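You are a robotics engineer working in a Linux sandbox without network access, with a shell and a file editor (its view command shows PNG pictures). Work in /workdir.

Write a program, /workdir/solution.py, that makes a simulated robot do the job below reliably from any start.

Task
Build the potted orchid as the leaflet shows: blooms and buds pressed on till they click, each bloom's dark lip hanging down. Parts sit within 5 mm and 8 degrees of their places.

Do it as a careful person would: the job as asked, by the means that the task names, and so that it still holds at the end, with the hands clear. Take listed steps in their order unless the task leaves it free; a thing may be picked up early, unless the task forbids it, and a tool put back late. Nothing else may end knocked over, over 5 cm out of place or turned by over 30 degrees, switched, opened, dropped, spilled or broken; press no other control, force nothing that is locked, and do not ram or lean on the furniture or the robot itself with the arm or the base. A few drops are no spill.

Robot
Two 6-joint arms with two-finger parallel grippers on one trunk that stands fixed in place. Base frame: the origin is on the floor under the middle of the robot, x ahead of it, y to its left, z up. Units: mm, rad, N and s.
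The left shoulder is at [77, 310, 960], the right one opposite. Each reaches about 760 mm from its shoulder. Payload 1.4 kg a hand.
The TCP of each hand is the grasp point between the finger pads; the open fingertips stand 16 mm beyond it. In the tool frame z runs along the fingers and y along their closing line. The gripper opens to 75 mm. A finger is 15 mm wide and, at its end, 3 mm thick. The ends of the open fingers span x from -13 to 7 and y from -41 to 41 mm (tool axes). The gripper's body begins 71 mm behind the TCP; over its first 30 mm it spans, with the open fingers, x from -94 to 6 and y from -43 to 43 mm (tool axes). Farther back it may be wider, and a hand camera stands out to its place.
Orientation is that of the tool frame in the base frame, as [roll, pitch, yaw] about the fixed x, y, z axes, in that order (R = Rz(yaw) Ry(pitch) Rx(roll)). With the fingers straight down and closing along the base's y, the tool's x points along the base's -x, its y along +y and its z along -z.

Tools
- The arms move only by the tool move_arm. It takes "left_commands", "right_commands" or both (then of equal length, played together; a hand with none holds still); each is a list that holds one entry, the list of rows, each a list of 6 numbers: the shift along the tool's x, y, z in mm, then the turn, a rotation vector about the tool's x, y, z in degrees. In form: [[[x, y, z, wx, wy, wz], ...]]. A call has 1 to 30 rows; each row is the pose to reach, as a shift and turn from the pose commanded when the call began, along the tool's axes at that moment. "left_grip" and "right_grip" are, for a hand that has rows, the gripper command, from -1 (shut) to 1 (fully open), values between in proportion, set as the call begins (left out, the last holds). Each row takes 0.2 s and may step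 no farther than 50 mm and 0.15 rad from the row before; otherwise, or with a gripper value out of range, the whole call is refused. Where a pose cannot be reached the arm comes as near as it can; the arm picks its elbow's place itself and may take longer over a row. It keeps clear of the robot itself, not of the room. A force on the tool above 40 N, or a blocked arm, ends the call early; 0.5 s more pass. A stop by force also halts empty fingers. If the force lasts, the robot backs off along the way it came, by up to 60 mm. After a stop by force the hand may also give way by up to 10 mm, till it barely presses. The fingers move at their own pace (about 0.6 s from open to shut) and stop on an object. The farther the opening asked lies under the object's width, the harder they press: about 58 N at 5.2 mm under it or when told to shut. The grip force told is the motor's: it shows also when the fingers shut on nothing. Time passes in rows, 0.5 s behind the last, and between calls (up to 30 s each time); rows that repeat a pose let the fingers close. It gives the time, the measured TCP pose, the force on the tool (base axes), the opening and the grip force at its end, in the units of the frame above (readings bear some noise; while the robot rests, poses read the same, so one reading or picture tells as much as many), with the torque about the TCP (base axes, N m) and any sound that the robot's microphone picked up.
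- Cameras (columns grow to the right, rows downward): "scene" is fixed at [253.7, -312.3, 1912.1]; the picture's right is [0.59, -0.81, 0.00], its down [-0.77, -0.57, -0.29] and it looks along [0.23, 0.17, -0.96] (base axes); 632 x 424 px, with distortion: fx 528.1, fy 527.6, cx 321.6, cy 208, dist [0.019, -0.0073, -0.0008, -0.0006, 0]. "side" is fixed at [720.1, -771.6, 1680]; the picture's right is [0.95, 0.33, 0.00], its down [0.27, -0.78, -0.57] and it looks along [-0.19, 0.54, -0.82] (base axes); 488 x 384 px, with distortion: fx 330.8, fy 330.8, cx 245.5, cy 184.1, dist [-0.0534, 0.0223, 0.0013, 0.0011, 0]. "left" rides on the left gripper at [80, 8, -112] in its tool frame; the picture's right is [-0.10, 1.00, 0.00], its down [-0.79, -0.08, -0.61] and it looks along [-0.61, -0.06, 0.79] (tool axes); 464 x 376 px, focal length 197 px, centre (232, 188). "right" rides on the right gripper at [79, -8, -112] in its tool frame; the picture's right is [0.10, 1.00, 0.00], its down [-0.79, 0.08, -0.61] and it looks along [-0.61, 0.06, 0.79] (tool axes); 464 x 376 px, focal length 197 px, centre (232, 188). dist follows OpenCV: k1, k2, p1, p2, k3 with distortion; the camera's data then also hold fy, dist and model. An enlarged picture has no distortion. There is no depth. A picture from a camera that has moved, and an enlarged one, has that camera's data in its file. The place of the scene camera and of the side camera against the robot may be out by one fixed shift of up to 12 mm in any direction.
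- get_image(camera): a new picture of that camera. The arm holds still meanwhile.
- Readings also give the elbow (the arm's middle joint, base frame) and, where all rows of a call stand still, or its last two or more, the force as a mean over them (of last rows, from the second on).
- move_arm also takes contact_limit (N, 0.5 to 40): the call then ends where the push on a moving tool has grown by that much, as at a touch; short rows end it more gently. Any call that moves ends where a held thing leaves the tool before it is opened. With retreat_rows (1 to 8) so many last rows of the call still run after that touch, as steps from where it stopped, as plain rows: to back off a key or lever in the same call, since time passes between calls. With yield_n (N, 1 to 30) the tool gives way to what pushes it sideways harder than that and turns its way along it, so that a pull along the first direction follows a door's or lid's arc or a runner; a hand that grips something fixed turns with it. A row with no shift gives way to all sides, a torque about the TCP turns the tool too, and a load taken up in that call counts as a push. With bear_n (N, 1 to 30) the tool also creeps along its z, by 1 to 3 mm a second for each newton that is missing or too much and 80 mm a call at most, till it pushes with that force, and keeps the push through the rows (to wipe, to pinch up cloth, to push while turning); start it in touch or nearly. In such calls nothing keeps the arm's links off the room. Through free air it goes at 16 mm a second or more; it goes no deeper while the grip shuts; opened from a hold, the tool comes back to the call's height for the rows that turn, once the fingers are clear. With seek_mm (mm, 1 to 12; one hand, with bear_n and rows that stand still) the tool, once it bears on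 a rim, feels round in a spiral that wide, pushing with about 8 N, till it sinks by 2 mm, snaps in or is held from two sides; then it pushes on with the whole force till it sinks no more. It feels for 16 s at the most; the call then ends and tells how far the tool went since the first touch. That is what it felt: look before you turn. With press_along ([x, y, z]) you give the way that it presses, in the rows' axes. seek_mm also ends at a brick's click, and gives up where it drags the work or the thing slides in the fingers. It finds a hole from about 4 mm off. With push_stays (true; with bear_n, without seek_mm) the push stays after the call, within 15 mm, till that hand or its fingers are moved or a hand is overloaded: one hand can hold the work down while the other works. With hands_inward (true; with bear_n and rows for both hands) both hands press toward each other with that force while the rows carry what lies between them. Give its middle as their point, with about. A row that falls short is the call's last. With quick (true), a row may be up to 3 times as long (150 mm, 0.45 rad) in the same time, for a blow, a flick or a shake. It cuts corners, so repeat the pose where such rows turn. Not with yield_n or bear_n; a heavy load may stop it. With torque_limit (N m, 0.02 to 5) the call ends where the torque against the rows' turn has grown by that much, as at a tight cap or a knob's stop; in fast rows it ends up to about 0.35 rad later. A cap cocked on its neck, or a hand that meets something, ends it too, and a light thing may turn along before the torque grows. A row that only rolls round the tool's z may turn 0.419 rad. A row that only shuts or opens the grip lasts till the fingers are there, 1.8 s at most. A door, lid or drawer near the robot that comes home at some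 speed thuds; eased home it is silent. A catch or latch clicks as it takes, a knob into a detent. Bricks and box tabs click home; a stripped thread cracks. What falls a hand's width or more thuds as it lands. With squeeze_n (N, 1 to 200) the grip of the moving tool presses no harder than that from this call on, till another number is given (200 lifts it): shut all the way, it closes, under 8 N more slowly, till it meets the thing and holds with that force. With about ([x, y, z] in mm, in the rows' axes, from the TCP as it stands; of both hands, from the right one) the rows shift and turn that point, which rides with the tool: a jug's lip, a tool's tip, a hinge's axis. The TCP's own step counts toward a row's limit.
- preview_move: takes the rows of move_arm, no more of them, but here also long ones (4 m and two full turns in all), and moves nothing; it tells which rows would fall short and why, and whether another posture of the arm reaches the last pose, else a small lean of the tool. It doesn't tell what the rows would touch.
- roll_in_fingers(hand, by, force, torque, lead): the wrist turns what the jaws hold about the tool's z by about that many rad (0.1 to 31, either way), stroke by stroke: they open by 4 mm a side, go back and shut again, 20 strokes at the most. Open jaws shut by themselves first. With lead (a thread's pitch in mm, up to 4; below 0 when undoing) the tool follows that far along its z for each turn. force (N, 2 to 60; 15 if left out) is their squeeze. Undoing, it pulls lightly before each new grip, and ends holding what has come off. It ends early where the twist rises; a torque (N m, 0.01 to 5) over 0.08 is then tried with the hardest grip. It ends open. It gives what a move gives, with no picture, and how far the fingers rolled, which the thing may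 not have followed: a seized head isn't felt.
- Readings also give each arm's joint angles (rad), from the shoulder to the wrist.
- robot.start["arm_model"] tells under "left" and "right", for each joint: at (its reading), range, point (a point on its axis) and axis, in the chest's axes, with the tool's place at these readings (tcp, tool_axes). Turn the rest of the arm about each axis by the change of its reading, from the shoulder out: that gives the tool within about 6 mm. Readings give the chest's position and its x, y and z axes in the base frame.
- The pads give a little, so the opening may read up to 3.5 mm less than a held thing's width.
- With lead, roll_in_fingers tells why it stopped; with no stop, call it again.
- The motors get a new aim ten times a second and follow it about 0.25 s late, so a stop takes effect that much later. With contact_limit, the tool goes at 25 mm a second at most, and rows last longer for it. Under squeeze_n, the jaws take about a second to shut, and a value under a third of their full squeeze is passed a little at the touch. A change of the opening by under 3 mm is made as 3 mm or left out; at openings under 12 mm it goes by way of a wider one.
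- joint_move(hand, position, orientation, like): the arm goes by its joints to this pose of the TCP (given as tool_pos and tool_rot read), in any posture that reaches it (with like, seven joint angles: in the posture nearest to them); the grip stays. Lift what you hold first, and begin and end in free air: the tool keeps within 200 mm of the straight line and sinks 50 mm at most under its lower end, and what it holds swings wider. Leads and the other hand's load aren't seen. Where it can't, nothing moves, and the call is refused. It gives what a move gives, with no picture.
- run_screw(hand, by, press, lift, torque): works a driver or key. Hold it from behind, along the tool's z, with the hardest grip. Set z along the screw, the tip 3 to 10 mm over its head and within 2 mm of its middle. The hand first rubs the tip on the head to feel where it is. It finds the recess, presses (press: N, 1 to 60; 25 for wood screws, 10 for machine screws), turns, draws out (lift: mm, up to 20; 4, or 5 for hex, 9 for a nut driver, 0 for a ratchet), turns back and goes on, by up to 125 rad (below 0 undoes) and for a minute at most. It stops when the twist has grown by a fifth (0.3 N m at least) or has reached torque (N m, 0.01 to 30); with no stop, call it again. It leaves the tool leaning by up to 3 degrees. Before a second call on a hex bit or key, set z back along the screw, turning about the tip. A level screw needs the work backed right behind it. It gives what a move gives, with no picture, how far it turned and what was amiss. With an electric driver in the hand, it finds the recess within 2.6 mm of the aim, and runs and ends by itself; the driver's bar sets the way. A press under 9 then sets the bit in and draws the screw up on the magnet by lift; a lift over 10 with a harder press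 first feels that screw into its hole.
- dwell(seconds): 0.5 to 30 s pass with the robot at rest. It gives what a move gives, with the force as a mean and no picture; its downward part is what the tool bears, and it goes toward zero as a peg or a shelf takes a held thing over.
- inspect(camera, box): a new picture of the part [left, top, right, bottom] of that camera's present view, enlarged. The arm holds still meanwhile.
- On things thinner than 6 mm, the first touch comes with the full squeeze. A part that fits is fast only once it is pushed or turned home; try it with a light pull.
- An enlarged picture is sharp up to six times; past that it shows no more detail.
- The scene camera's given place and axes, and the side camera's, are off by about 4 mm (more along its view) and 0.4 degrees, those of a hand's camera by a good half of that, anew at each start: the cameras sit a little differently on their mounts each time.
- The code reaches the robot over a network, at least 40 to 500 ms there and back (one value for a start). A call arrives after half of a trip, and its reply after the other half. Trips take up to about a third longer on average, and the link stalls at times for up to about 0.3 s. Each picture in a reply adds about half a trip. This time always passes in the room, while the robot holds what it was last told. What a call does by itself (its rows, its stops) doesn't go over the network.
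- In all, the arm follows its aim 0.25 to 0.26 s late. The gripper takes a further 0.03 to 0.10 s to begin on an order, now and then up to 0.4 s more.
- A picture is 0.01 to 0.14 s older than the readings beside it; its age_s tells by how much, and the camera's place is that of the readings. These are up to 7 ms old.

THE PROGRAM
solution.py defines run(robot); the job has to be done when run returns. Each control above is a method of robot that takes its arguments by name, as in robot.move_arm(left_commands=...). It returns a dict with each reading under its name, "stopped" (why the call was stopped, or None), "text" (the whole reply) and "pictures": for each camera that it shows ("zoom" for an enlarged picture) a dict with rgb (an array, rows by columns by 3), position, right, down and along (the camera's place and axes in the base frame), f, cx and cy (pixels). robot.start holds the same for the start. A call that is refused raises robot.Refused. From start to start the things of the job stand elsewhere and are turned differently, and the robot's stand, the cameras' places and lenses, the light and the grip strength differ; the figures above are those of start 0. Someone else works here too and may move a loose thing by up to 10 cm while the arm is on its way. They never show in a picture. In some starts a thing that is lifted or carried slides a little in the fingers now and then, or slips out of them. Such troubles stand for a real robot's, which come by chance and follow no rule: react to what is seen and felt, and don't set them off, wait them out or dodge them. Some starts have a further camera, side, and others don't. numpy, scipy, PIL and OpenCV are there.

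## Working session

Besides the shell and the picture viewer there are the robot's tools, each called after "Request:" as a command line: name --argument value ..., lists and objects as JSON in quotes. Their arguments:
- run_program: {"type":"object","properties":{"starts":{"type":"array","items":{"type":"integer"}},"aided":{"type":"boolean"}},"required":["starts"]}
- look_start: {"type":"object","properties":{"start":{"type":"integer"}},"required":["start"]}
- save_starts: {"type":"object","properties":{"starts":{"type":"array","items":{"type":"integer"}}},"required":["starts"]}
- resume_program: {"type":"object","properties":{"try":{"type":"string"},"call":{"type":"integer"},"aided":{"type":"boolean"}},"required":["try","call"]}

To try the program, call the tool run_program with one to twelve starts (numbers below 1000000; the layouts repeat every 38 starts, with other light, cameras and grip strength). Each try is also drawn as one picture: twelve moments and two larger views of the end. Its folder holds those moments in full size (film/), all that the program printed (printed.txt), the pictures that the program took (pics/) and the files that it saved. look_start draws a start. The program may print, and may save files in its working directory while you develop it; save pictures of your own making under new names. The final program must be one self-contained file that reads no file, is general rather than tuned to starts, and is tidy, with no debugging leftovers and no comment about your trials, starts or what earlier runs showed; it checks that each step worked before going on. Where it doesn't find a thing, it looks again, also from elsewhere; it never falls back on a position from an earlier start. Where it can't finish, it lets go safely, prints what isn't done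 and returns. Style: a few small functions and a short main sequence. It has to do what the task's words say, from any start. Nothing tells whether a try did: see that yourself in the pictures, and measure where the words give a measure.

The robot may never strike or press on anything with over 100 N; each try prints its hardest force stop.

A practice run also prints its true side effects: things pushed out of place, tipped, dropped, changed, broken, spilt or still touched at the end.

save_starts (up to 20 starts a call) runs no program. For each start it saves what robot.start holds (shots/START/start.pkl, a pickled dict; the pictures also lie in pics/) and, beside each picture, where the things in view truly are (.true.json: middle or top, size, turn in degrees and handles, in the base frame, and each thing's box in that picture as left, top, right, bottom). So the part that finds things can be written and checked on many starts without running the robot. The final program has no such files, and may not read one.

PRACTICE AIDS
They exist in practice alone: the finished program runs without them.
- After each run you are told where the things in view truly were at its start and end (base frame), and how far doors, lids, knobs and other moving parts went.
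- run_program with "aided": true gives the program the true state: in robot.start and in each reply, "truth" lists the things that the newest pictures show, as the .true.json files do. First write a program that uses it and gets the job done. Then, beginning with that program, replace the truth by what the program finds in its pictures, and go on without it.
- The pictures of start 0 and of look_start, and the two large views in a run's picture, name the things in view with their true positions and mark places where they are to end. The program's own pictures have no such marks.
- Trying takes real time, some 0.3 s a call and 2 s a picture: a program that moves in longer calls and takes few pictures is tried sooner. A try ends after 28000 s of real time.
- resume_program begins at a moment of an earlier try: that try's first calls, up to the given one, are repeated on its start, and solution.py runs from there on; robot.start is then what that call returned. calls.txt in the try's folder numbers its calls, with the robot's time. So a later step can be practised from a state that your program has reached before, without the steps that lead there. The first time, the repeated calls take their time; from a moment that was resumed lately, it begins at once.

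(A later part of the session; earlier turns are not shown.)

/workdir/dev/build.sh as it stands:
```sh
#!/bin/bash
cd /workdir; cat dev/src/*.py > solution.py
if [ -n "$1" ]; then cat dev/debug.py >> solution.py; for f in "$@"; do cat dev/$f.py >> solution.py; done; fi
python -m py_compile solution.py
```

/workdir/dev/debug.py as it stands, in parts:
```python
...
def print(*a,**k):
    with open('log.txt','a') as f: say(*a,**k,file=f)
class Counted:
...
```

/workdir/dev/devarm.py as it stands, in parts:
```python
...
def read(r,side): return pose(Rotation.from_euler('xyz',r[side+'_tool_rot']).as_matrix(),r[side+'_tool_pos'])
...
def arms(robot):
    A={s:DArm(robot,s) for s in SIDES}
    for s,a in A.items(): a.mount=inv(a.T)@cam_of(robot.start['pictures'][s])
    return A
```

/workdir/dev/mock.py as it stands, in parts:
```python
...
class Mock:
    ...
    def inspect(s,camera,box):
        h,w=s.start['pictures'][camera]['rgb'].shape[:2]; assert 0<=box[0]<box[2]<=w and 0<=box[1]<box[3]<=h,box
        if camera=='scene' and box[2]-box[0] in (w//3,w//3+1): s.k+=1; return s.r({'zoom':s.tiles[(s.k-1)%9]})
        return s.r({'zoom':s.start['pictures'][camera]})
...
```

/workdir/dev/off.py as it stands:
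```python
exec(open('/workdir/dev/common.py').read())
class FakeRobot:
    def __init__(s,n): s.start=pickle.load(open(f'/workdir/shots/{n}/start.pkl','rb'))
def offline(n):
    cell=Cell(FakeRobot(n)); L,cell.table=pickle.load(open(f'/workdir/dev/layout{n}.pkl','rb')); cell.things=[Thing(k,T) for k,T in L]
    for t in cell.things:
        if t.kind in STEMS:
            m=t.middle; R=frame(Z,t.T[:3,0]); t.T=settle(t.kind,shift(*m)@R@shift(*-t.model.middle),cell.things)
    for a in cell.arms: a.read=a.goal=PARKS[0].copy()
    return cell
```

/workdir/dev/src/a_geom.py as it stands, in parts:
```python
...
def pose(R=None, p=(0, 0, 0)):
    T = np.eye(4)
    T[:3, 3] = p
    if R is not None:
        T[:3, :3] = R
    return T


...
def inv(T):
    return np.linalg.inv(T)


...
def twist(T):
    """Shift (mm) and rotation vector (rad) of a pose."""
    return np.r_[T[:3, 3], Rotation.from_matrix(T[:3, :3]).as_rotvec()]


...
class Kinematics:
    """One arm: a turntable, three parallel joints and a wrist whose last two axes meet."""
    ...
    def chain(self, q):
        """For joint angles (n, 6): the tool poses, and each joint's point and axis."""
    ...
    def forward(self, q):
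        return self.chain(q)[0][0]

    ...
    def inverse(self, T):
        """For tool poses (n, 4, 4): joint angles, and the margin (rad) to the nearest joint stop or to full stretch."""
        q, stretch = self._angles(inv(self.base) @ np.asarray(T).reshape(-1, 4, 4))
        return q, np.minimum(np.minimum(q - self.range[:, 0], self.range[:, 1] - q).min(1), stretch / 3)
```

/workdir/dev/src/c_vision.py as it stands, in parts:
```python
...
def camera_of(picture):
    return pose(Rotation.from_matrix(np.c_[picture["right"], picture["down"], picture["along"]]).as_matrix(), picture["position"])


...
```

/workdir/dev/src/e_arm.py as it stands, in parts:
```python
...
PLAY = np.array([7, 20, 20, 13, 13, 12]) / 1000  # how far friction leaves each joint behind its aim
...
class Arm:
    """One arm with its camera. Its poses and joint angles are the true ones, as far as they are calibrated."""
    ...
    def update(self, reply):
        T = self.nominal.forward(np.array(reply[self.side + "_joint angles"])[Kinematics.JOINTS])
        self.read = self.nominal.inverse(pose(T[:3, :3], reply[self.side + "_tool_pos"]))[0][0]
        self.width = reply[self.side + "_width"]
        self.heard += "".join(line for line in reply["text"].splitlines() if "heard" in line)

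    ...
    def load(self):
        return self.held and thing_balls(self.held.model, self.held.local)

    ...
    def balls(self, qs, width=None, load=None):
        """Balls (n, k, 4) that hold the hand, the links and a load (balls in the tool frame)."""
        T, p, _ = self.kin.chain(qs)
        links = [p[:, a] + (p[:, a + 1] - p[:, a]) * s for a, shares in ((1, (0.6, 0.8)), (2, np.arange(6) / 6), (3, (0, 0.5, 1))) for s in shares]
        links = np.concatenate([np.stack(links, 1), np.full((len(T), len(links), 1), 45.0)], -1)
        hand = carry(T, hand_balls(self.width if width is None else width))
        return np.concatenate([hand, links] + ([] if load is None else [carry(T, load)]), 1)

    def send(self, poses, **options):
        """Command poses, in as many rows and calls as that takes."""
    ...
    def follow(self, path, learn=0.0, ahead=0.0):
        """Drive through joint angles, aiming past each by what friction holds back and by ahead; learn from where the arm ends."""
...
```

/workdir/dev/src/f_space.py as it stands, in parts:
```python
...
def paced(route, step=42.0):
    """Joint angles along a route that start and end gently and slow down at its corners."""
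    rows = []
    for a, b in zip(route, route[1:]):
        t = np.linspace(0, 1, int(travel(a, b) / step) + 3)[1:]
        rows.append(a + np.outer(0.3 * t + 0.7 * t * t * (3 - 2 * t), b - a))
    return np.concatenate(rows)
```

```bash
cd /workdir; cat > dev/an5.py <<'E'
import pickle,numpy as np,cv2
np.set_printoptions(precision=1,suppress=True,linewidth=200)
W,H=300,220
img=np.full((H*4,W*6,3),255,np.uint8)
def dot(r,c,x,y,col,xr,yr):
    u=int(c*W+10+(x-xr[0])/(xr[1]-xr[0])*(W-20)); v=int(r*H+H-10-(y-yr[0])/(yr[1]-yr[0])*(H-20))
    if c*W<u<c*W+W and r*H<v<r*H+H: cv2.circle(img,(u,v),2 if col!=(200,200,200) else 1,col,-1)
for st in 2,3,6,7:
    L=pickle.load(open(f'runs/028_start{st}/k.pkl','rb'))
    for ip in 0,1:
        print('start',st,'posture',ip)
        for name in 'slow ramp4 ramp2 ramp1 big dith dith2'.split():
            e=np.array([(qs[-1]-a)*1000 for tag,qs,b,a,t in L if tag==(name,ip)])
            print('  %-6s'%name,'sd',e.std(0,ddof=1),'mean',e.mean(0)) if ip==0 or st==6 else None
    if st in (3,6):
      r=2*(st==6)
      for j in range(6):
        for g in range(0,70,10):
            for k in range(0,70): dot(r,j,g,k,(200,200,200),(0,70),(0,50)); dot(r,j,k,g,(200,200,200),(0,70),(0,50)); dot(r+1,j,g,k,(200,200,200),(0,70),(0,40)); dot(r+1,j,k,g,(200,200,200),(0,70),(0,40))
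        for tag,qs,b,a,t in L:
            if tag==('step',0):
                s=np.sign(qs[-1]-b)[j]; dot(r,j,(qs[-1]-b)[j]*s*1000,(qs[-1]-a)[j]*s*1000,(255,0,0) if s>0 else (0,0,255),(0,70),(0,50))
            if tag==('pulse',0):
                s=np.sign(qs[1]-b)[j]; dot(r+1,j,(qs[1]-b)[j]*s*1000,(a-b)[j]*s*1000,(255,0,0) if s>0 else (0,0,255),(0,70),(0,40))
cv2.imwrite('/tmp/m.png',img)
E
python dev/an5.py
```

```text
start 2 posture 0
  slow   sd [1.2 3.9 7.4 6.9 2.8 2.3] mean [  4.   36.4 -15.2  -8.5  10.6   7.5]
  ramp4  sd [1.3 6.8 9.1 6.7 1.9 3.7] mean [  6.8  24.2  -2.  -10.9  13.    9. ]
  ramp2  sd [ 2.3  8.9 12.9  7.2  2.4  2.1] mean [  5.3  30.3 -11.2  -8.   11.7   7.2]
  ramp1  sd [ 3.4  8.3 21.3 12.9  2.5  3.3] mean [  2.2  32.5 -13.2  -9.1   9.    5.8]
  big    sd [ 3.3 10.8 19.1 13.2  4.2  3.9] mean [  0.9  45.4 -26.5  -4.8   9.4   4.7]
  dith   sd [ 2.   7.3 19.3 10.5  1.6  1.5] mean [ -2.7  25.9 -46.4  14.2  -4.7  -3.6]
  dith2  sd [ 2.3  5.9 15.   4.6  3.   3. ] mean [ -2.9  23.7 -40.6  15.4  -4.3  -3.6]
start 2 posture 1
start 3 posture 0
  slow   sd [1.1 2.5 6.3 5.5 2.3 3.2] mean [  5.1  39.  -17.9  -3.7  12.5   8.6]
  ramp4  sd [ 1.   4.6 11.1  7.4  2.   3.1] mean [ 6.8 27.2 -3.5 -8.8 14.  12.1]
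  ramp2  sd [1.9 3.9 9.4 5.5 2.6 3.6] mean [  5.9  34.9 -10.9  -3.9  12.9   7.8]
  ramp1  sd [ 1.3  8.1 18.5 11.1  2.2  3.5] mean [  4.9  35.6 -14.2  -6.1  12.5   8.9]
  big    sd [ 1.5  8.9 16.  10.9  1.9  2.7] mean [  1.8  48.6 -30.    0.1  11.    6.6]
  dith   sd [ 1.9  3.8 10.6  5.   2.1  2.6] mean [ -4.   28.4 -46.6  20.3  -3.6  -4.5]
  dith2  sd [ 1.   4.4 13.2  4.1  1.1  1.4] mean [ -3.6  25.1 -42.6  16.7  -3.   -4. ]
start 3 posture 1
start 6 posture 0
  slow   sd [ 1.   4.1 10.4  8.2  1.8  2.1] mean [  2.2  38.  -22.4   0.5  11.5   4.7]
  ramp4  sd [1.2 3.2 8.8 7.1 2.9 1.3] mean [  4.8  24.3   3.4 -10.4  13.6   8.8]
  ramp2  sd [1.3 7.3 9.8 5.2 1.6 2.1] mean [  3.3  30.9 -10.1  -6.8  13.3   8. ]
  ramp1  sd [ 1.4  2.9 14.9  8.5  3.   1.9] mean [  2.6  29.9 -11.8  -8.8  12.9   7.4]
  big    sd [ 1.7  4.9 15.5 11.7  2.4  3.6] mean [  0.3  39.4 -17.1 -10.4  12.6   6.2]
  dith   sd [ 1.2  6.1 17.3 10.   1.6  1.4] mean [ -5.5  18.7 -22.7   5.6  -3.6  -3.7]
  dith2  sd [ 1.7  7.5 12.8  5.   2.2  1.8] mean [ -4.6  16.  -18.5   8.2  -1.9  -3.3]
start 6 posture 1
  slow   sd [1.7 1.9 4.8 3.4 2.4 1.9] mean [ -2.4  38.7  -3.6 -18.2   7.2   3. ]
  ramp4  sd [1.4 2.5 4.7 4.8 2.8 1.3] mean [ -1.1  27.7  11.8 -22.3   9.5   3.8]
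  ramp2  sd [1.2 4.4 5.5 3.1 1.  0.8] mean [ -1.7  32.    6.4 -23.4   8.1   3.6]
  ramp1  sd [2.3 4.6 9.2 7.4 1.5 1.6] mean [ -3.4  31.8   1.  -21.6   7.1   2.6]
  big    sd [2.1 4.7 8.4 5.4 2.5 1.9] mean [ -3.   37.2  -0.9 -25.5   8.    4.4]
  dith   sd [1.4 3.9 4.4 3.5 0.6 1.2] mean [ -9.2  20.5 -18.2  -7.   -6.4  -5.4]
  dith2  sd [0.9 2.9 7.5 2.5 1.9 1.4] mean [ -8.3  16.7 -13.5  -7.9  -5.   -4.4]
start 7 posture 0
  slow   sd [1.6 4.9 6.  4.7 2.1 2.6] mean [  3.9  38.1 -18.4  -2.2  13.1   7.9]
  ramp4  sd [1.6 6.3 9.1 7.5 2.5 2.6] mean [ 6.3 27.5 -0.9 -8.4 16.2 11.2]
  ramp2  sd [2.1 4.2 9.3 6.4 2.5 2.2] mean [  4.6  28.8  -0.6 -13.3  14.1   9.9]
  ramp1  sd [ 2.6  6.1 13.1  9.3  2.6  2.2] mean [  2.4  35.2 -11.2  -4.9  12.9   7.2]
  big    sd [ 1.5  6.6 14.1  8.7  2.5  4.1] mean [  1.1  41.1 -16.2  -8.2  13.5   8.3]
  dith   sd [ 2.   6.4 15.8  6.   3.   2.3] mean [ -2.3  22.9 -30.2  11.7  -2.2  -3.2]
  dith2  sd [ 1.4  6.7 17.2  7.9  1.5  2.2] mean [ -3.1  21.7 -31.5  12.3  -2.8  -3.7]
start 7 posture 1
```

View /tmp/m.png

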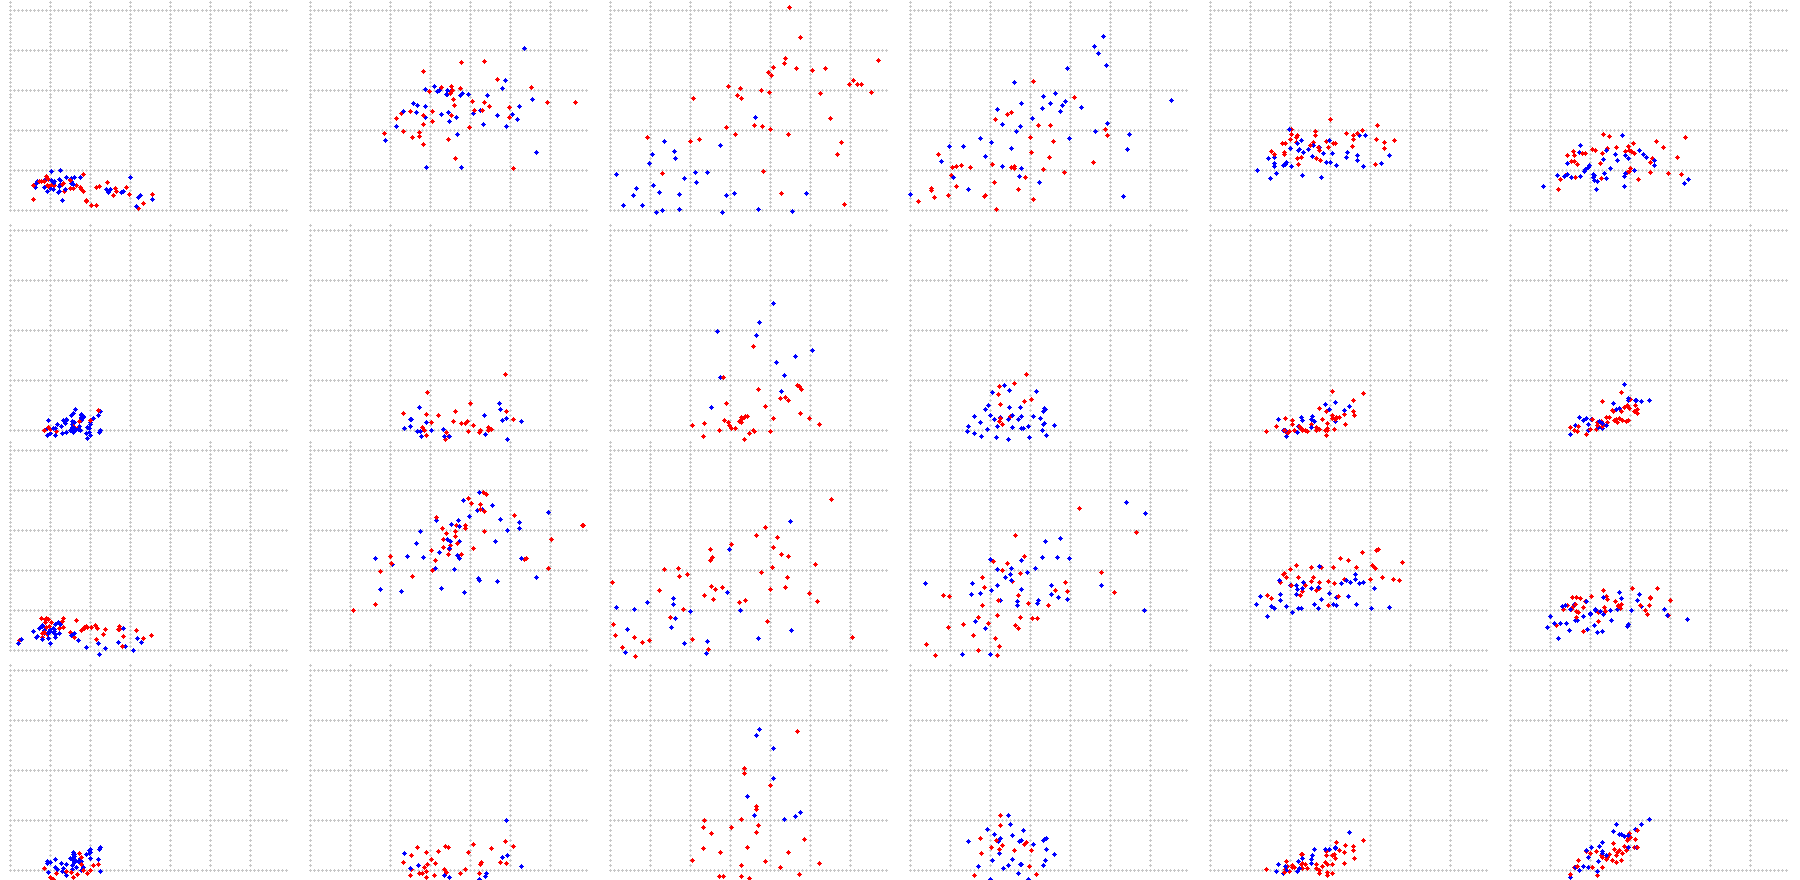

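```bash
cd /workdir; cat > dev/an6.py <<'E'
exec(open('/workdir/dev/common.py').read())
np.set_printoptions(precision=1)
for st in 2,3,6,7:
    K=Kinematics(pickle.load(open(f'shots/{st}/start.pkl','rb')),'right')
    L=pickle.load(open(f'runs/028_start{st}/k.pkl','rb'))
    for ip in 0,1:
        print('start',st,'p',ip,end=' ')
        for name in 'slow ramp4 ramp2 ramp1 big dith dith2'.split():
            e=K.chain(np.array([a for tag,qs,b,a,t in L if tag==(name,ip)]))[0][:,:3,3]
            print(name,e.std(0,ddof=1),end=' ')
        print()
E
python dev/an6.py; cat > dev/x8b.py <<'E'


def run(robot):
    robot=Counted(robot); arm=Arm(robot,'right'); rng=np.random.default_rng(0); L=[]
    q0=np.array([0.0,0.75,0.8,0.9,1.0,-1.0]); arm.follow(paced([arm.q,q0]))
    for i in range(40):
        arm.follow((q0+rng.normal(size=6)*(0.1 if i%2 else 0.003))[None]); r=robot.last
        t0=time.time(); p=robot.inspect(camera='right',box=[200,170,210,178]); t1=time.time()-t0
        L.append(({k:v for k,v in r.items() if k!='pictures'},camera_of(p['pictures']['zoom']),{k:v for k,v in p.items() if k!='pictures'},t1,p['pictures']['zoom']['rgb'].shape))
    pickle.dump((L,arm.given_mount),open('k.pkl','wb'))
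E
dev/build.sh x8b
```

```text
start 2 p 0 slow [0.6 0.5 2.2] ramp4 [0.8 0.7 2.8] ramp2 [1.5 1.1 3.2] ramp1 [1.2 1.7 4. ] big [1.1 1.4 1.8] dith [1.5 1.1 5.9] dith2 [1.5 1.  5.7] 
start 2 p 1 slow [0.8 0.4 2. ] ramp4 [0.8 0.7 1.3] ramp2 [0.8 0.7 1.1] ramp1 [1.3 1.1 1. ] big [0.9 0.7 0.8] dith [1.2 0.8 3.3] dith2 [1.2 0.9 2.6] 
start 3 p 0 slow [0.5 0.4 2. ] ramp4 [0.7 0.4 2.6] ramp2 [0.6 0.9 1.7] ramp1 [1.3 0.6 2. ] big [0.8 0.8 1.2] dith [1.6 1.  3.7] dith2 [1.5 0.6 2.9] 
start 3 p 1 slow [0.3 0.2 1.1] ramp4 [0.4 0.5 1. ] ramp2 [0.5 0.7 0.7] ramp1 [0.7 0.9 1.1] big [0.6 1.1 0.8] dith [1.1 0.8 2.2] dith2 [1.1 0.8 1.6] 
start 6 p 0 slow [0.5 0.4 3. ] ramp4 [0.7 0.4 2. ] ramp2 [0.7 0.6 3.9] ramp1 [0.9 0.7 4.2] big [1.1 0.8 2.8] dith [1.3 0.6 5.6] dith2 [1.5 0.7 6.5] 
start 6 p 1 slow [0.6 0.5 1. ] ramp4 [0.4 0.3 0.9] ramp2 [1.  0.6 0.9] ramp1 [1.  0.9 1.7] big [0.8 0.7 0.8] dith [0.9 0.6 2.6] dith2 [1.2 0.5 2.7] 
start 7 p 0 slow [0.5 0.7 2.2] ramp4 [0.8 0.6 3. ] ramp2 [1.  0.9 3.2] ramp1 [1.  1.2 2.9] big [0.9 0.8 2.9] dith [1.9 1.1 4.7] dith2 [1.7 0.8 5.1] 
start 7 p 1 slow [0.5 0.4 1.2] ramp4 [0.5 0.7 1.3] ramp2 [1.  0.5 1.1] ramp1 [1.  1.3 1.8] big [1.3 0.8 0.9] dith [1.6 0.8 3.1] dith2 [1.5 1.1 3.8] 
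```

Request:
resume_program --try "028_start6" --call 1

```text
start 6: the program crashed; ended at 4 s after 0 calls; force stops 0; side effects: none; picture: runs/029_start6/film.png
truly, at the start (base frame, mm): orchid pot middle [588.0, -50.0, 779.0], turned -90.0 degrees; long orchid leaf middle [362.0, -94.0, 750.0], turned 178.0 degrees; long orchid leaf middle [412.0, 57.0, 770.0], turned 3.0 degrees; short orchid leaf middle [474.0, -27.0, 749.0], turned -37.0 degrees; short orchid leaf middle [609.0, -158.0, 749.0], turned -19.0 degrees; tall flower spike middle [573.0, 249.0, 759.0], turned -41.0 degrees; short flower spike middle [564.0, -380.0, 756.0], turned 91.0 degrees; orchid bloom middle [525.0, 46.0, 749.0], turned 109.0 degrees; orchid bloom middle [467.0, 132.0, 757.0], turned -51.0 degrees; orchid bloom middle [322.0, 197.0, 749.0], turned 178.0 degrees; orchid bloom middle [462.0, 206.0, 757.0], turned -36.0 degrees; orchid bloom middle [384.0, 275.0, 757.0], turned -76.0 degrees; orchid bloom middle [457.0, 280.0, 757.0], turned -131.0 degrees; orchid bud middle [492.0, 429.0, 747.0], turned -142.0 degrees; orchid bloom middle [409.0, -539.0, 749.0], turned -130.0 degrees; orchid bloom middle [327.0, -252.0, 749.0], turned 20.0 degrees
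truly, at the end (base frame, mm): orchid pot middle [588.0, -50.0, 779.0], turned -90.0 degrees; long orchid leaf middle [362.0, -94.0, 750.0], turned 178.0 degrees; long orchid leaf middle [412.0, 57.0, 770.0], turned 3.0 degrees; short orchid leaf middle [474.0, -27.0, 749.0], turned -37.0 degrees; short orchid leaf middle [609.0, -158.0, 749.0], turned -19.0 degrees; tall flower spike middle [573.0, 249.0, 759.0], turned -41.0 degrees; short flower spike middle [564.0, -380.0, 756.0], turned 91.0 degrees; orchid bloom middle [525.0, 46.0, 749.0], turned 109.0 degrees; orchid bloom middle [467.0, 132.0, 757.0], turned -51.0 degrees; orchid bloom middle [322.0, 197.0, 749.0], turned 178.0 degrees; orchid bloom middle [462.0, 206.0, 757.0], turned -36.0 degrees; orchid bloom middle [384.0, 275.0, 757.0], turned -76.0 degrees; orchid bloom middle [457.0, 280.0, 757.0], turned -131.0 degrees; orchid bud middle [492.0, 429.0, 747.0], turned -142.0 degrees; orchid bloom middle [409.0, -539.0, 749.0], turned -130.0 degrees; orchid bloom middle [327.0, -252.0, 749.0], turned 20.0 degrees
Traceback (most recent call last):
  File "solution.py", line 2263, in run
    robot=Counted(robot); arm=Arm(robot,'right'); rng=np.random.default_rng(0); L=[]
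                              ~~~^^^^^^^^^^^^^^^
  File "solution.py", line 898, in __init__
    self.mount = self.given_mount = inv(self.command) @ camera_of(robot.start["pictures"][side])
                                                                  ~~~~~~~~~~~~~~~~~~~~~~~^^^^^^
KeyError: 'right'
```

Request:
run_program --starts '[6]'

```text
start 6: the program ran to its end; ended at 81 s after 81 calls; force stops 0; side effects: none; picture: runs/030_start6/film.png
truly, at the start (base frame, mm): orchid pot middle [588.0, -50.0, 779.0], turned -90.0 degrees; long orchid leaf middle [362.0, -94.0, 750.0], turned 178.0 degrees; long orchid leaf middle [412.0, 57.0, 770.0], turned 3.0 degrees; short orchid leaf middle [474.0, -27.0, 749.0], turned -37.0 degrees; short orchid leaf middle [609.0, -158.0, 749.0], turned -19.0 degrees; tall flower spike middle [573.0, 249.0, 759.0], turned -41.0 degrees; short flower spike middle [564.0, -380.0, 756.0], turned 91.0 degrees; orchid bloom middle [525.0, 46.0, 749.0], turned 109.0 degrees; orchid bloom middle [467.0, 132.0, 757.0], turned -51.0 degrees; orchid bloom middle [322.0, 197.0, 749.0], turned 178.0 degrees; orchid bloom middle [462.0, 206.0, 757.0], turned -36.0 degrees; orchid bloom middle [384.0, 275.0, 757.0], turned -76.0 degrees; orchid bloom middle [457.0, 280.0, 757.0], turned -131.0 degrees; orchid bud middle [492.0, 429.0, 747.0], turned -142.0 degrees; orchid bloom middle [409.0, -539.0, 749.0], turned -130.0 degrees; orchid bloom middle [327.0, -252.0, 749.0], turned 20.0 degrees
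truly, at the end (base frame, mm): orchid pot middle [588.0, -50.0, 779.0], turned -90.0 degrees; long orchid leaf middle [362.0, -94.0, 750.0], turned 178.0 degrees; long orchid leaf middle [412.0, 57.0, 770.0], turned 3.0 degrees; short orchid leaf middle [474.0, -27.0, 749.0], turned -37.0 degrees; short orchid leaf middle [609.0, -158.0, 749.0], turned -19.0 degrees; tall flower spike middle [573.0, 249.0, 759.0], turned -41.0 degrees; short flower spike middle [564.0, -380.0, 756.0], turned 91.0 degrees; orchid bloom middle [525.0, 46.0, 749.0], turned 109.0 degrees; orchid bloom middle [467.0, 132.0, 757.0], turned -51.0 degrees; orchid bloom middle [322.0, 197.0, 749.0], turned 178.0 degrees; orchid bloom middle [462.0, 206.0, 757.0], turned -36.0 degrees; orchid bloom middle [384.0, 275.0, 757.0], turned -76.0 degrees; orchid bloom middle [457.0, 280.0, 757.0], turned -131.0 degrees; orchid bud middle [492.0, 429.0, 747.0], turned -142.0 degrees; orchid bloom middle [409.0, -539.0, 749.0], turned -130.0 degrees; orchid bloom middle [327.0, -252.0, 749.0], turned 20.0 degrees
```

```bash
cd /workdir; cat > dev/an7.py <<'E'
exec(open('/workdir/dev/common.py').read())
K=Kinematics(pickle.load(open(f'shots/6/start.pkl','rb')),'right')
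L,mount=pickle.load(open('runs/030_start6/k.pkl','rb'))
E=[]
for r,C,p,t1,shape in L:
    T=C@inv(mount); q=K.inverse(T)[0][0]; _,pts,_=K.chain(q)
    E.append(np.r_[(np.array(r['right_joint angles'])[K.JOINTS]-q)*1000, r['right_tool_pos']-T[:3,3], twist(inv(T)@pose(Rotation.from_euler('xyz',r['right_tool_rot']).as_matrix()))[3:]*1000, r['right_elbow']-pts[0,2]])
E=np.array(E); print('mean',E.mean(0)); print('sd',E.std(0)); print('diff small',np.diff(E,axis=0)[1::2].std(0)/1.414); print(t1,shape,p.keys(),p['text'][:400]); print(E[:6])
E
python dev/an7.py
```

```text
mean [ 0.8  -2.2   5.06 -3.71  2.04  0.63  0.05  0.07 -0.43  1.38  1.22  0.17 -0.23  0.2   0.42]
sd [0.69 1.38 4.08 3.75 3.   2.83 0.7  0.47 1.25 3.32 3.57 3.49 0.38 0.3  0.39]
diff small [0.64 1.39 2.72 4.57 3.98 4.   0.86 0.6  0.9  4.01 4.23 4.13 0.38 0.34 0.38]
0.6545016765594482 (376, 464, 3) dict_keys(['stopped', 'text', '16.00 times; it has an f, cx and cy of its own']) 16.00 times; it has an f, cx and cy of its own
[[ 0.64 -0.26  0.96 -1.37  2.65 -1.19  0.34 -0.05  0.03  0.28  0.45 -1.99 -0.34  0.02  0.1 ]
 [ 1.74 -2.33  8.1   1.43  2.49 -0.19 -1.16 -0.13 -1.61 -2.01  5.42  3.47 -0.96  0.59  0.52]
 [ 0.09 -2.69  4.32 -5.88  1.26  0.52  0.28  0.1   0.21  2.21 -0.21 -0.98  0.01  0.25  0.72]
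 [-0.6  -2.54  5.96 -3.4   2.24  0.53  0.22 -0.31 -0.34  2.39  1.58 -0.95 -0.25  0.24  0.32]
 [ 0.63 -3.    1.52  5.72  0.64  0.33 -1.22  0.21 -0.   -2.79  2.19  2.52 -0.38 -0.38  0.43]
 [ 0.57 -0.47  4.13 -4.09  1.94 -0.98  0.16  0.37 -1.42 -1.13  0.87 -0.13  0.19  0.34  0.29]]
```

```bash
cd /workdir; cat >> dev/an7.py <<'E'
E=[]
for r,C,p,t1,shape in L:
    q=np.array(r['right_joint angles'])[K.JOINTS]; T,pts,_=K.chain(q); T=T[0]
    E.append(np.r_[r['right_tool_pos']-T[:3,3], twist(inv(T)@pose(Rotation.from_euler('xyz',r['right_tool_rot']).as_matrix()))[3:]*1000, r['right_elbow']-pts[0,2]])
E=np.array(E); print('same reply: mean',E.mean(0)); print('sd',E.std(0))
D=np.array([K.inverse(C@inv(mount))[0][0]-np.array(r['right_joint angles'])[K.JOINTS] for r,C,*_ in L])*1000
Q=np.array([np.array(r['right_joint angles'])[K.JOINTS] for r,*_ in L]); dQ=np.diff(Q,axis=0)*1000
for i in range(1,14): print(dQ[i-1].round(),D[i].round(1))
print([np.corrcoef(np.sign(dQ[:,j]),D[1:,j])[0,1].round(2) for j in range(6)])
E
python dev/an7.py | tail -17
```

```text
 [ 0.57 -0.47  4.13 -4.09  1.94 -0.98  0.16  0.37 -1.42 -1.13  0.87 -0.13  0.19  0.34  0.29]]
same reply: mean [ 0.04 -0.11 -0.23  0.19  0.15  0.45  0.17  0.03  0.01]
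sd [0.19 0.38 0.38 1.06 0.74 1.14 0.33 0.31 0.33]
[ 142.   84.  -69. -126.  -58.    5.] [-1.7  2.3 -8.1 -1.4 -2.5  0.2]
[-159.  -72.   39.  131.   60.  -16.] [-0.1  2.7 -4.3  5.9 -1.3 -0.5]
[ 59.  91.  -5. 125. -60.  41.] [ 0.6  2.5 -6.   3.4 -2.2 -0.5]
[ -50. -105.   26. -125.   55.  -41.] [-0.6  3.  -1.5 -5.7 -0.6 -0.3]
[-109.  -10.  -46.   45.   29.   39.] [-0.6  0.5 -4.1  4.1 -1.9  1. ]
[119.   2.  51. -40. -28. -33.] [ 0.2  2.1 -4.5  3.1 -2.1 -1.7]
[141.  96.  31. -45. 145. 193.] [-1.4  1.2 -2.9  2.4  3.3  5.9]
[-150.  -77.  -61.   22. -131. -185.] [-0.2  1.4 -2.3  8.7 -7.3 -5.6]
[-136.   19.   77.   72. -120.  -75.] [-1.4  2.6 -5.2  4.8 -7.9 -3.3]
[148. -42. -26. -80. 110.  70.] [-1.   1.7 -7.5  2.9  0.3  0.7]
[ 156.  157.   42. -185.    5.   66.] [-0.8  1.1 -3.4 -2.4 -1.6  2.1]
[-169. -141.  -87.  199.   -7.  -69.] [-2.2  0.5 -3.4 10.3 -3.6 -2.2]
[  10.  204.   57.  -53.  -33. -112.] [-1.1  2.3 -3.9  2.2 -3.1 -2.9]
[np.float64(0.16), np.float64(-0.01), np.float64(0.4), np.float64(0.57), np.float64(0.72), np.float64(0.75)]
```

```bash
cd /workdir; cat > dev/an8.py <<'E'
import pickle,numpy as np
np.set_printoptions(precision=1,suppress=True,linewidth=200)
for st in 0,5:
    m,c,L=pickle.load(open(f'runs/004_start{st}/log.pkl','rb'))
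    idx=[i for i,l in enumerate(L) if l[1]=='rnd']
    for k in 1,2,3:
        d=np.array([(L[i+k][4]-L[i+k-1][4])*np.sign(L[i][4]-L[i-1][4])*1000 for i in idx]); p=np.array([L[i+k][5][:3,3]-L[i+k-1][5][:3,3] for i in idx])
        print(st,k,'dt %.1f'%np.mean([L[i+k][3]-L[i+k-1][3] for i in idx]),'creep mean',d.mean(0),'sd',d.std(0),'tcp',p.std(0))
E
python dev/an8.py
```

```text
Traceback (most recent call last):
  File "/workdir/dev/an8.py", line 4, in <module>
    m,c,L=pickle.load(open(f'runs/004_start{st}/log.pkl','rb'))
                      ~~~~^^^^^^^^^^^^^^^^^^^^^^^^^^^^^^^^^^^^
FileNotFoundError: [Errno 2] No such file or directory: 'runs/004_start0/log.pkl'
```

```bash
cd /workdir; cat > dev/x8.py <<'E'


def run(robot):
    robot=Counted(robot); arm=Arm(robot,'right'); rng=np.random.default_rng(0); L=[]
    raw=lambda:np.r_[np.array(robot.last['right_joint angles'])[Kinematics.JOINTS],robot.last['right_tool_pos']]
    def go(tag,qs,dw=0):
        before=raw(); arm.send(arm.nominal.chain(np.array(qs))[0]); out=[raw()]
        for i in range(dw): arm.update(robot.dwell(seconds=0.5)); out.append(raw())
        L.append((tag,np.array(qs),before,np.array(out)))
    for ip,q0 in enumerate(([0.0,0.75,0.8,0.9,1.0,-1.0],[0.3,0.45,1.6,-0.4,1.6,0.2])):
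        q0=np.array(q0); go(('go',ip),paced([arm.nominal.inverse(arm.command)[0][0],q0])); print(arm.T[:3,3])
        d=np.array([2.6,6,-8,4,2.6,2.6])*1e-3*(1 if ip else np.array([1,.5,-1,-2,1,1])); s=np.sign(d); P=PLAY*[1,1.3,1.1,1,1,1]
        env=[-3,-2,-1,0]
        plans={'ramp4':[(e,1) for e in env+[0]],
               'slow':[(e,1) for e in list(np.linspace(-3.6,0,10))+[0]],
               'knock7':[(e,k) for e in env+[0,0,0] for k in (1.2,0.5)],
               'knock13':[(e,k) for e in env+[0,0,0] for k in (1.4,0.1)],
               'knock20':[(e,k) for e in env+[0,0,0] for k in (1.6,-0.4)],
               'knock13b':[(e,k) for e in env+[0,0] for k in (1.5,0.2,0.2)]}
        for name,plan in plans.items():
            for i in range(12):
                t=q0+rng.normal(size=6)*0.01
                a=t-d*5; go(('back',ip),[a-s*P*1.3]*2)
                go((name,ip),[a+s*P*0.8]+[t+d*e+s*P*k for e,k in plan],2 if name in('ramp4','knock13') else 1); L[-1]+=(t,)
    pickle.dump(L,open('k.pkl','wb'))
E
dev/build.sh x8; python - <<'E'
exec(open('/workdir/dev/off.py').read())
c=offline(2); a=c.arms[1]
for q in ([0.3,0.45,1.6,-0.4,1.6,0.2],):
    print(a.nominal.forward(np.array(q))[:3,2:].T, a.balls(np.array(q))[0][:,:3].min(0), a.balls(np.array(q))[0][:,:3].max(0))
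E
```

```text
[[   0.96    0.27   -0.08]
 [ 647.37 -114.2  1076.03]] [ 144.84 -273.7   998.1 ] [ 670.51  -72.6  1197.86]
```

```bash
cd /workdir; sed -i 's/\[0.3,0.45,1.6,-0.4,1.6,0.2\]/[0.3,0.15,2.0,-0.5,1.6,0.2]/' dev/x8.py; dev/build.sh x8; python - <<'E'
exec(open('/workdir/dev/off.py').read())
c=offline(2); a=c.arms[1]
for q in ([0.3,0.15,2.0,-0.5,1.6,0.2],):
    print(a.nominal.forward(np.array(q))[:3,2:].T, a.balls(np.array(q))[0][:,:3].min(0), a.balls(np.array(q))[0][:,:3].max(0))
E
```

```text
[[   0.96    0.27   -0.08]
 [ 568.48 -138.61 1075.18]] [ 101.63 -287.07  997.26] [ 591.61  -97.   1221.17]
```

Request:
run_program --starts '[2,6]'

```text
start 2: the program ran to its end; ended at 853 s after 482 calls; force stops 0; side effects: none; picture: runs/031_start2/film.png
truly, at the start (base frame, mm): orchid pot middle [480.0, -4.0, 779.0], turned 84.0 degrees; long orchid leaf middle [379.0, -69.0, 755.0], turned -109.0 degrees; long orchid leaf middle [378.0, 88.0, 770.0], turned -1.0 degrees; short orchid leaf middle [356.0, 20.0, 770.0], turned -1.0 degrees; short orchid leaf middle [289.0, -121.0, 762.0], turned 4.0 degrees; tall flower spike middle [622.0, 333.0, 759.0], turned -36.0 degrees; short flower spike middle [503.0, -347.0, 759.0], turned -105.0 degrees; orchid bloom middle [291.0, 170.0, 749.0], turned 78.0 degrees; orchid bloom middle [410.0, 182.0, 757.0], turned -57.0 degrees; orchid bloom middle [310.0, 267.0, 750.0], turned -179.0 degrees; orchid bloom middle [549.0, 116.0, 749.0], turned 162.0 degrees; orchid bloom middle [341.0, 332.0, 757.0], turned -82.0 degrees; orchid bloom middle [415.0, 330.0, 757.0], turned -137.0 degrees; orchid bud middle [273.0, 430.0, 747.0], turned -141.0 degrees; orchid bloom middle [341.0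, -187.0, 757.0], turned -98.0 degrees; orchid bloom middle [298.0, -341.0, 749.0], turned -100.0 degrees
truly, at the end (base frame, mm): orchid pot middle [480.0, -4.0, 779.0], turned 84.0 degrees; long orchid leaf middle [379.0, -69.0, 755.0], turned -109.0 degrees; long orchid leaf middle [378.0, 88.0, 770.0], turned -1.0 degrees; short orchid leaf middle [356.0, 20.0, 770.0], turned -1.0 degrees; short orchid leaf middle [289.0, -121.0, 762.0], turned 4.0 degrees; tall flower spike middle [622.0, 333.0, 759.0], turned -36.0 degrees; short flower spike middle [503.0, -347.0, 759.0], turned -105.0 degrees; orchid bloom middle [291.0, 170.0, 749.0], turned 78.0 degrees; orchid bloom middle [410.0, 182.0, 757.0], turned -57.0 degrees; orchid bloom middle [310.0, 267.0, 750.0], turned -179.0 degrees; orchid bloom middle [549.0, 116.0, 749.0], turned 162.0 degrees; orchid bloom middle [341.0, 332.0, 757.0], turned -82.0 degrees; orchid bloom middle [415.0, 330.0, 757.0], turned -137.0 degrees; orchid bud middle [273.0, 430.0, 747.0], turned -141.0 degrees; orchid bloom middle [341.0, -187.0, 757.0], turned -98.0 degrees; orchid bloom middle [298.0, -341.0, 749.0], turned -100.0 degrees

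start 6: the program ran to its end; ended at 920 s after 482 calls; force stops 0; side effects: none; picture: runs/031_start6/film.png
truly, at the start (base frame, mm): orchid pot middle [588.0, -50.0, 779.0], turned -90.0 degrees; long orchid leaf middle [362.0, -94.0, 750.0], turned 178.0 degrees; long orchid leaf middle [412.0, 57.0, 770.0], turned 3.0 degrees; short orchid leaf middle [474.0, -27.0, 749.0], turned -37.0 degrees; short orchid leaf middle [609.0, -158.0, 749.0], turned -19.0 degrees; tall flower spike middle [573.0, 249.0, 759.0], turned -41.0 degrees; short flower spike middle [564.0, -380.0, 756.0], turned 91.0 degrees; orchid bloom middle [525.0, 46.0, 749.0], turned 109.0 degrees; orchid bloom middle [467.0, 132.0, 757.0], turned -51.0 degrees; orchid bloom middle [322.0, 197.0, 749.0], turned 178.0 degrees; orchid bloom middle [462.0, 206.0, 757.0], turned -36.0 degrees; orchid bloom middle [384.0, 275.0, 757.0], turned -76.0 degrees; orchid bloom middle [457.0, 280.0, 757.0], turned -131.0 degrees; orchid bud middle [492.0, 429.0, 747.0], turned -142.0 degrees; orchid bloom middle [409.0, -539.0, 749.0], turned -130.0 degrees; orchid bloom middle [327.0, -252.0, 749.0], turned 20.0 degrees
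truly, at the end (base frame, mm): orchid pot middle [588.0, -50.0, 779.0], turned -90.0 degrees; long orchid leaf middle [362.0, -94.0, 750.0], turned 178.0 degrees; long orchid leaf middle [412.0, 57.0, 770.0], turned 3.0 degrees; short orchid leaf middle [474.0, -27.0, 749.0], turned -37.0 degrees; short orchid leaf middle [609.0, -158.0, 749.0], turned -19.0 degrees; tall flower spike middle [573.0, 249.0, 759.0], turned -41.0 degrees; short flower spike middle [564.0, -380.0, 756.0], turned 91.0 degrees; orchid bloom middle [525.0, 46.0, 749.0], turned 109.0 degrees; orchid bloom middle [467.0, 132.0, 757.0], turned -51.0 degrees; orchid bloom middle [322.0, 197.0, 749.0], turned 178.0 degrees; orchid bloom middle [462.0, 206.0, 757.0], turned -36.0 degrees; orchid bloom middle [384.0, 275.0, 757.0], turned -76.0 degrees; orchid bloom middle [457.0, 280.0, 757.0], turned -131.0 degrees; orchid bud middle [492.0, 429.0, 747.0], turned -142.0 degrees; orchid bloom middle [409.0, -539.0, 749.0], turned -130.0 degrees; orchid bloom middle [327.0, -252.0, 749.0], turned 20.0 degrees
```

```bash
cd /workdir; cat > dev/an9.py <<'E'
exec(open('/workdir/dev/common.py').read())
np.set_printoptions(precision=1)
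for st in 2,6:
    K=Kinematics(pickle.load(open(f'shots/{st}/start.pkl','rb')),'right')
    L=pickle.load(open(f'runs/031_start{st}/k.pkl','rb'))
    for ip in 0,1:
        print('start',st,'p',ip)
        for name in 'ramp4 slow knock7 knock13 knock20 knock13b'.split():
            S=[l for l in L if l[0]==(name,ip)]; O=np.array([l[3] for l in S]); t=np.array([l[4] for l in S]); P=K.chain(t)[0][:,:3,3]
            e=(O[:,-1,:6]-t)*1000
            print('  %-8s'%name,'mean',e.mean(0),'sd',e.std(0,ddof=1),'tcp',(O[:,-1,6:]-P).std(0,ddof=1),'creep',np.abs(np.diff(O[:,:,:6],axis=1)).mean(0).ravel()*1000 if name in('ramp4',) else '')
E
python dev/an9.py
```

```text
start 2 p 0
  ramp4    mean [ 1.1  4.2 17.5  1.3  1.9  2.2] sd [ 1.1  4.8 13.   7.5  1.9  2.6] tcp [0.8 0.5 2.7] creep [0.3 1.2 0.2 0.4 0.8 1.  0.2 0.1 0.2 0.  0.  0. ]
  slow     mean [ 0.7  2.8 18.  -0.2  2.1  2.4] sd [2.1 3.2 7.3 5.2 2.5 2.8] tcp [0.5 0.8 2. ] creep 
  knock7   mean [-0.4  5.1 14.7 -3.6  3.5  2.8] sd [ 1.4  7.9 13.4  7.1  2.5  1.1] tcp [1.6 0.5 3.6] creep 
  knock13  mean [-1.2  1.8 19.  -2.2  1.6  2.6] sd [2.  8.  8.3 6.1 1.7 1.8] tcp [1.5 1.1 6.2] creep 
  knock20  mean [-2.2  5.1 -1.5  5.5  3.3  0.6] sd [ 2.9  7.2 21.5 10.7  1.2  3.2] tcp [1.8 1.5 6.1] creep 
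  knock13b mean [-0.6  3.6  6.3  1.   3.2  1.6] sd [ 1.8  3.4 15.6  6.8  1.5  1.3] tcp [1.6 0.9 4.8] creep 
start 2 p 1
  ramp4    mean [ 2.7  6.1 -0.8 -3.5  7.8  0.8] sd [2.4 1.5 4.3 4.4 2.9 2.5] tcp [0.7 0.7 0.9] creep [0.3 0.  0.9 1.  0.5 0.8 0.  0.6 0.7 0.  0.1 0.2]
  slow     mean [ 0.8  7.4 -0.8 -3.9  6.5  1. ] sd [1.3 1.4 5.  6.5 1.9 2.1] tcp [0.4 0.6 1. ] creep 
  knock7   mean [ 0.6  6.4 -2.4  0.1  6.5  0.3] sd [1.2 2.2 3.  3.6 1.4 2.4] tcp [0.6 0.3 0.9] creep 
  knock13  mean [ 0.3  5.8 -0.8 -3.9  6.3 -0.5] sd [1.1 2.5 3.  2.2 1.5 1.2] tcp [0.7 0.5 0.6] creep 
  knock20  mean [-2.1  4.3 -1.1 -3.2  3.8 -2. ] sd [1.9 3.  3.8 2.6 1.7 1.2] tcp [0.8 0.8 0.8] creep 
  knock13b mean [-0.9  8.2 -2.  -3.7  5.4  0.5] sd [1.1 2.3 2.  3.  1.  1.8] tcp [0.5 0.4 0.7] creep 
start 6 p 0
  ramp4    mean [ 2.2  5.4 14.2  1.2  0.9  4.3] sd [1.4 3.9 6.2 6.  2.1 2.5] tcp [0.8 0.6 2.4] creep [0.3 1.3 0.4 0.3 0.7 0.3 0.3 0.3 0.2 0.  0.  0.2]
  slow     mean [ 1.7  3.3 16.3 -3.6  1.4  5.4] sd [0.6 4.2 7.3 4.9 3.  1.6] tcp [0.5 0.4 2.4] creep 
  knock7   mean [ 1.6  4.7 11.8 -2.7  2.2  6.5] sd [1.2 4.4 9.8 4.7 1.7 1.7] tcp [1.1 0.7 3.4] creep 
  knock13  mean [0.7 4.8 5.1 0.1 0.9 5.7] sd [ 1.1  4.5 12.8  5.2  1.3  1.3] tcp [1.2 0.5 5.1] creep 
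  knock20  mean [-0.7  5.1 -7.   3.5  2.3  2.3] sd [ 1.5  7.1 21.   8.4  1.5  1.9] tcp [1.6 0.7 6.2] creep 
  knock13b mean [ 1.4  6.5 10.4  2.5  1.9  4.4] sd [ 1.7  6.9 12.   5.8  1.2  1.1] tcp [1.  0.8 4.1] creep 
start 6 p 1
  ramp4    mean [ 2.3  7.8 -4.2 -2.9  4.8  2.3] sd [1.5 1.4 2.8 3.9 2.4 2.6] tcp [0.3 0.7 0.5] creep [0.2 0.  0.9 0.9 1.1 0.3 0.5 0.1 0.2 0.  0.2 0.2]
  slow     mean [ 3.7  7.7 -4.7 -1.1  8.3  1.9] sd [1.5 1.6 2.  3.4 2.2 3.1] tcp [0.4 0.4 0.5] creep 
  knock7   mean [ 2.5  5.1 -5.7  4.   7.2  3.2] sd [1.3 0.9 1.9 1.2 1.7 1.2] tcp [0.3 0.6 0.7] creep 
  knock13  mean [ 1.6  5.6 -5.1  1.1  6.   2.3] sd [0.9 2.  2.1 2.4 1.3 0.6] tcp [0.4 0.3 0.8] creep 
  knock20  mean [-0.5  4.5 -6.1  0.5  4.1 -0. ] sd [2.2 1.4 2.2 1.8 1.7 1.1] tcp [0.5 0.8 0.7] creep 
  knock13b mean [ 1.   6.5 -5.7  0.7  5.9  2.1] sd [1.5 1.2 2.6 2.3 1.6 0.9] tcp [0.4 0.5 0.7] creep 
```

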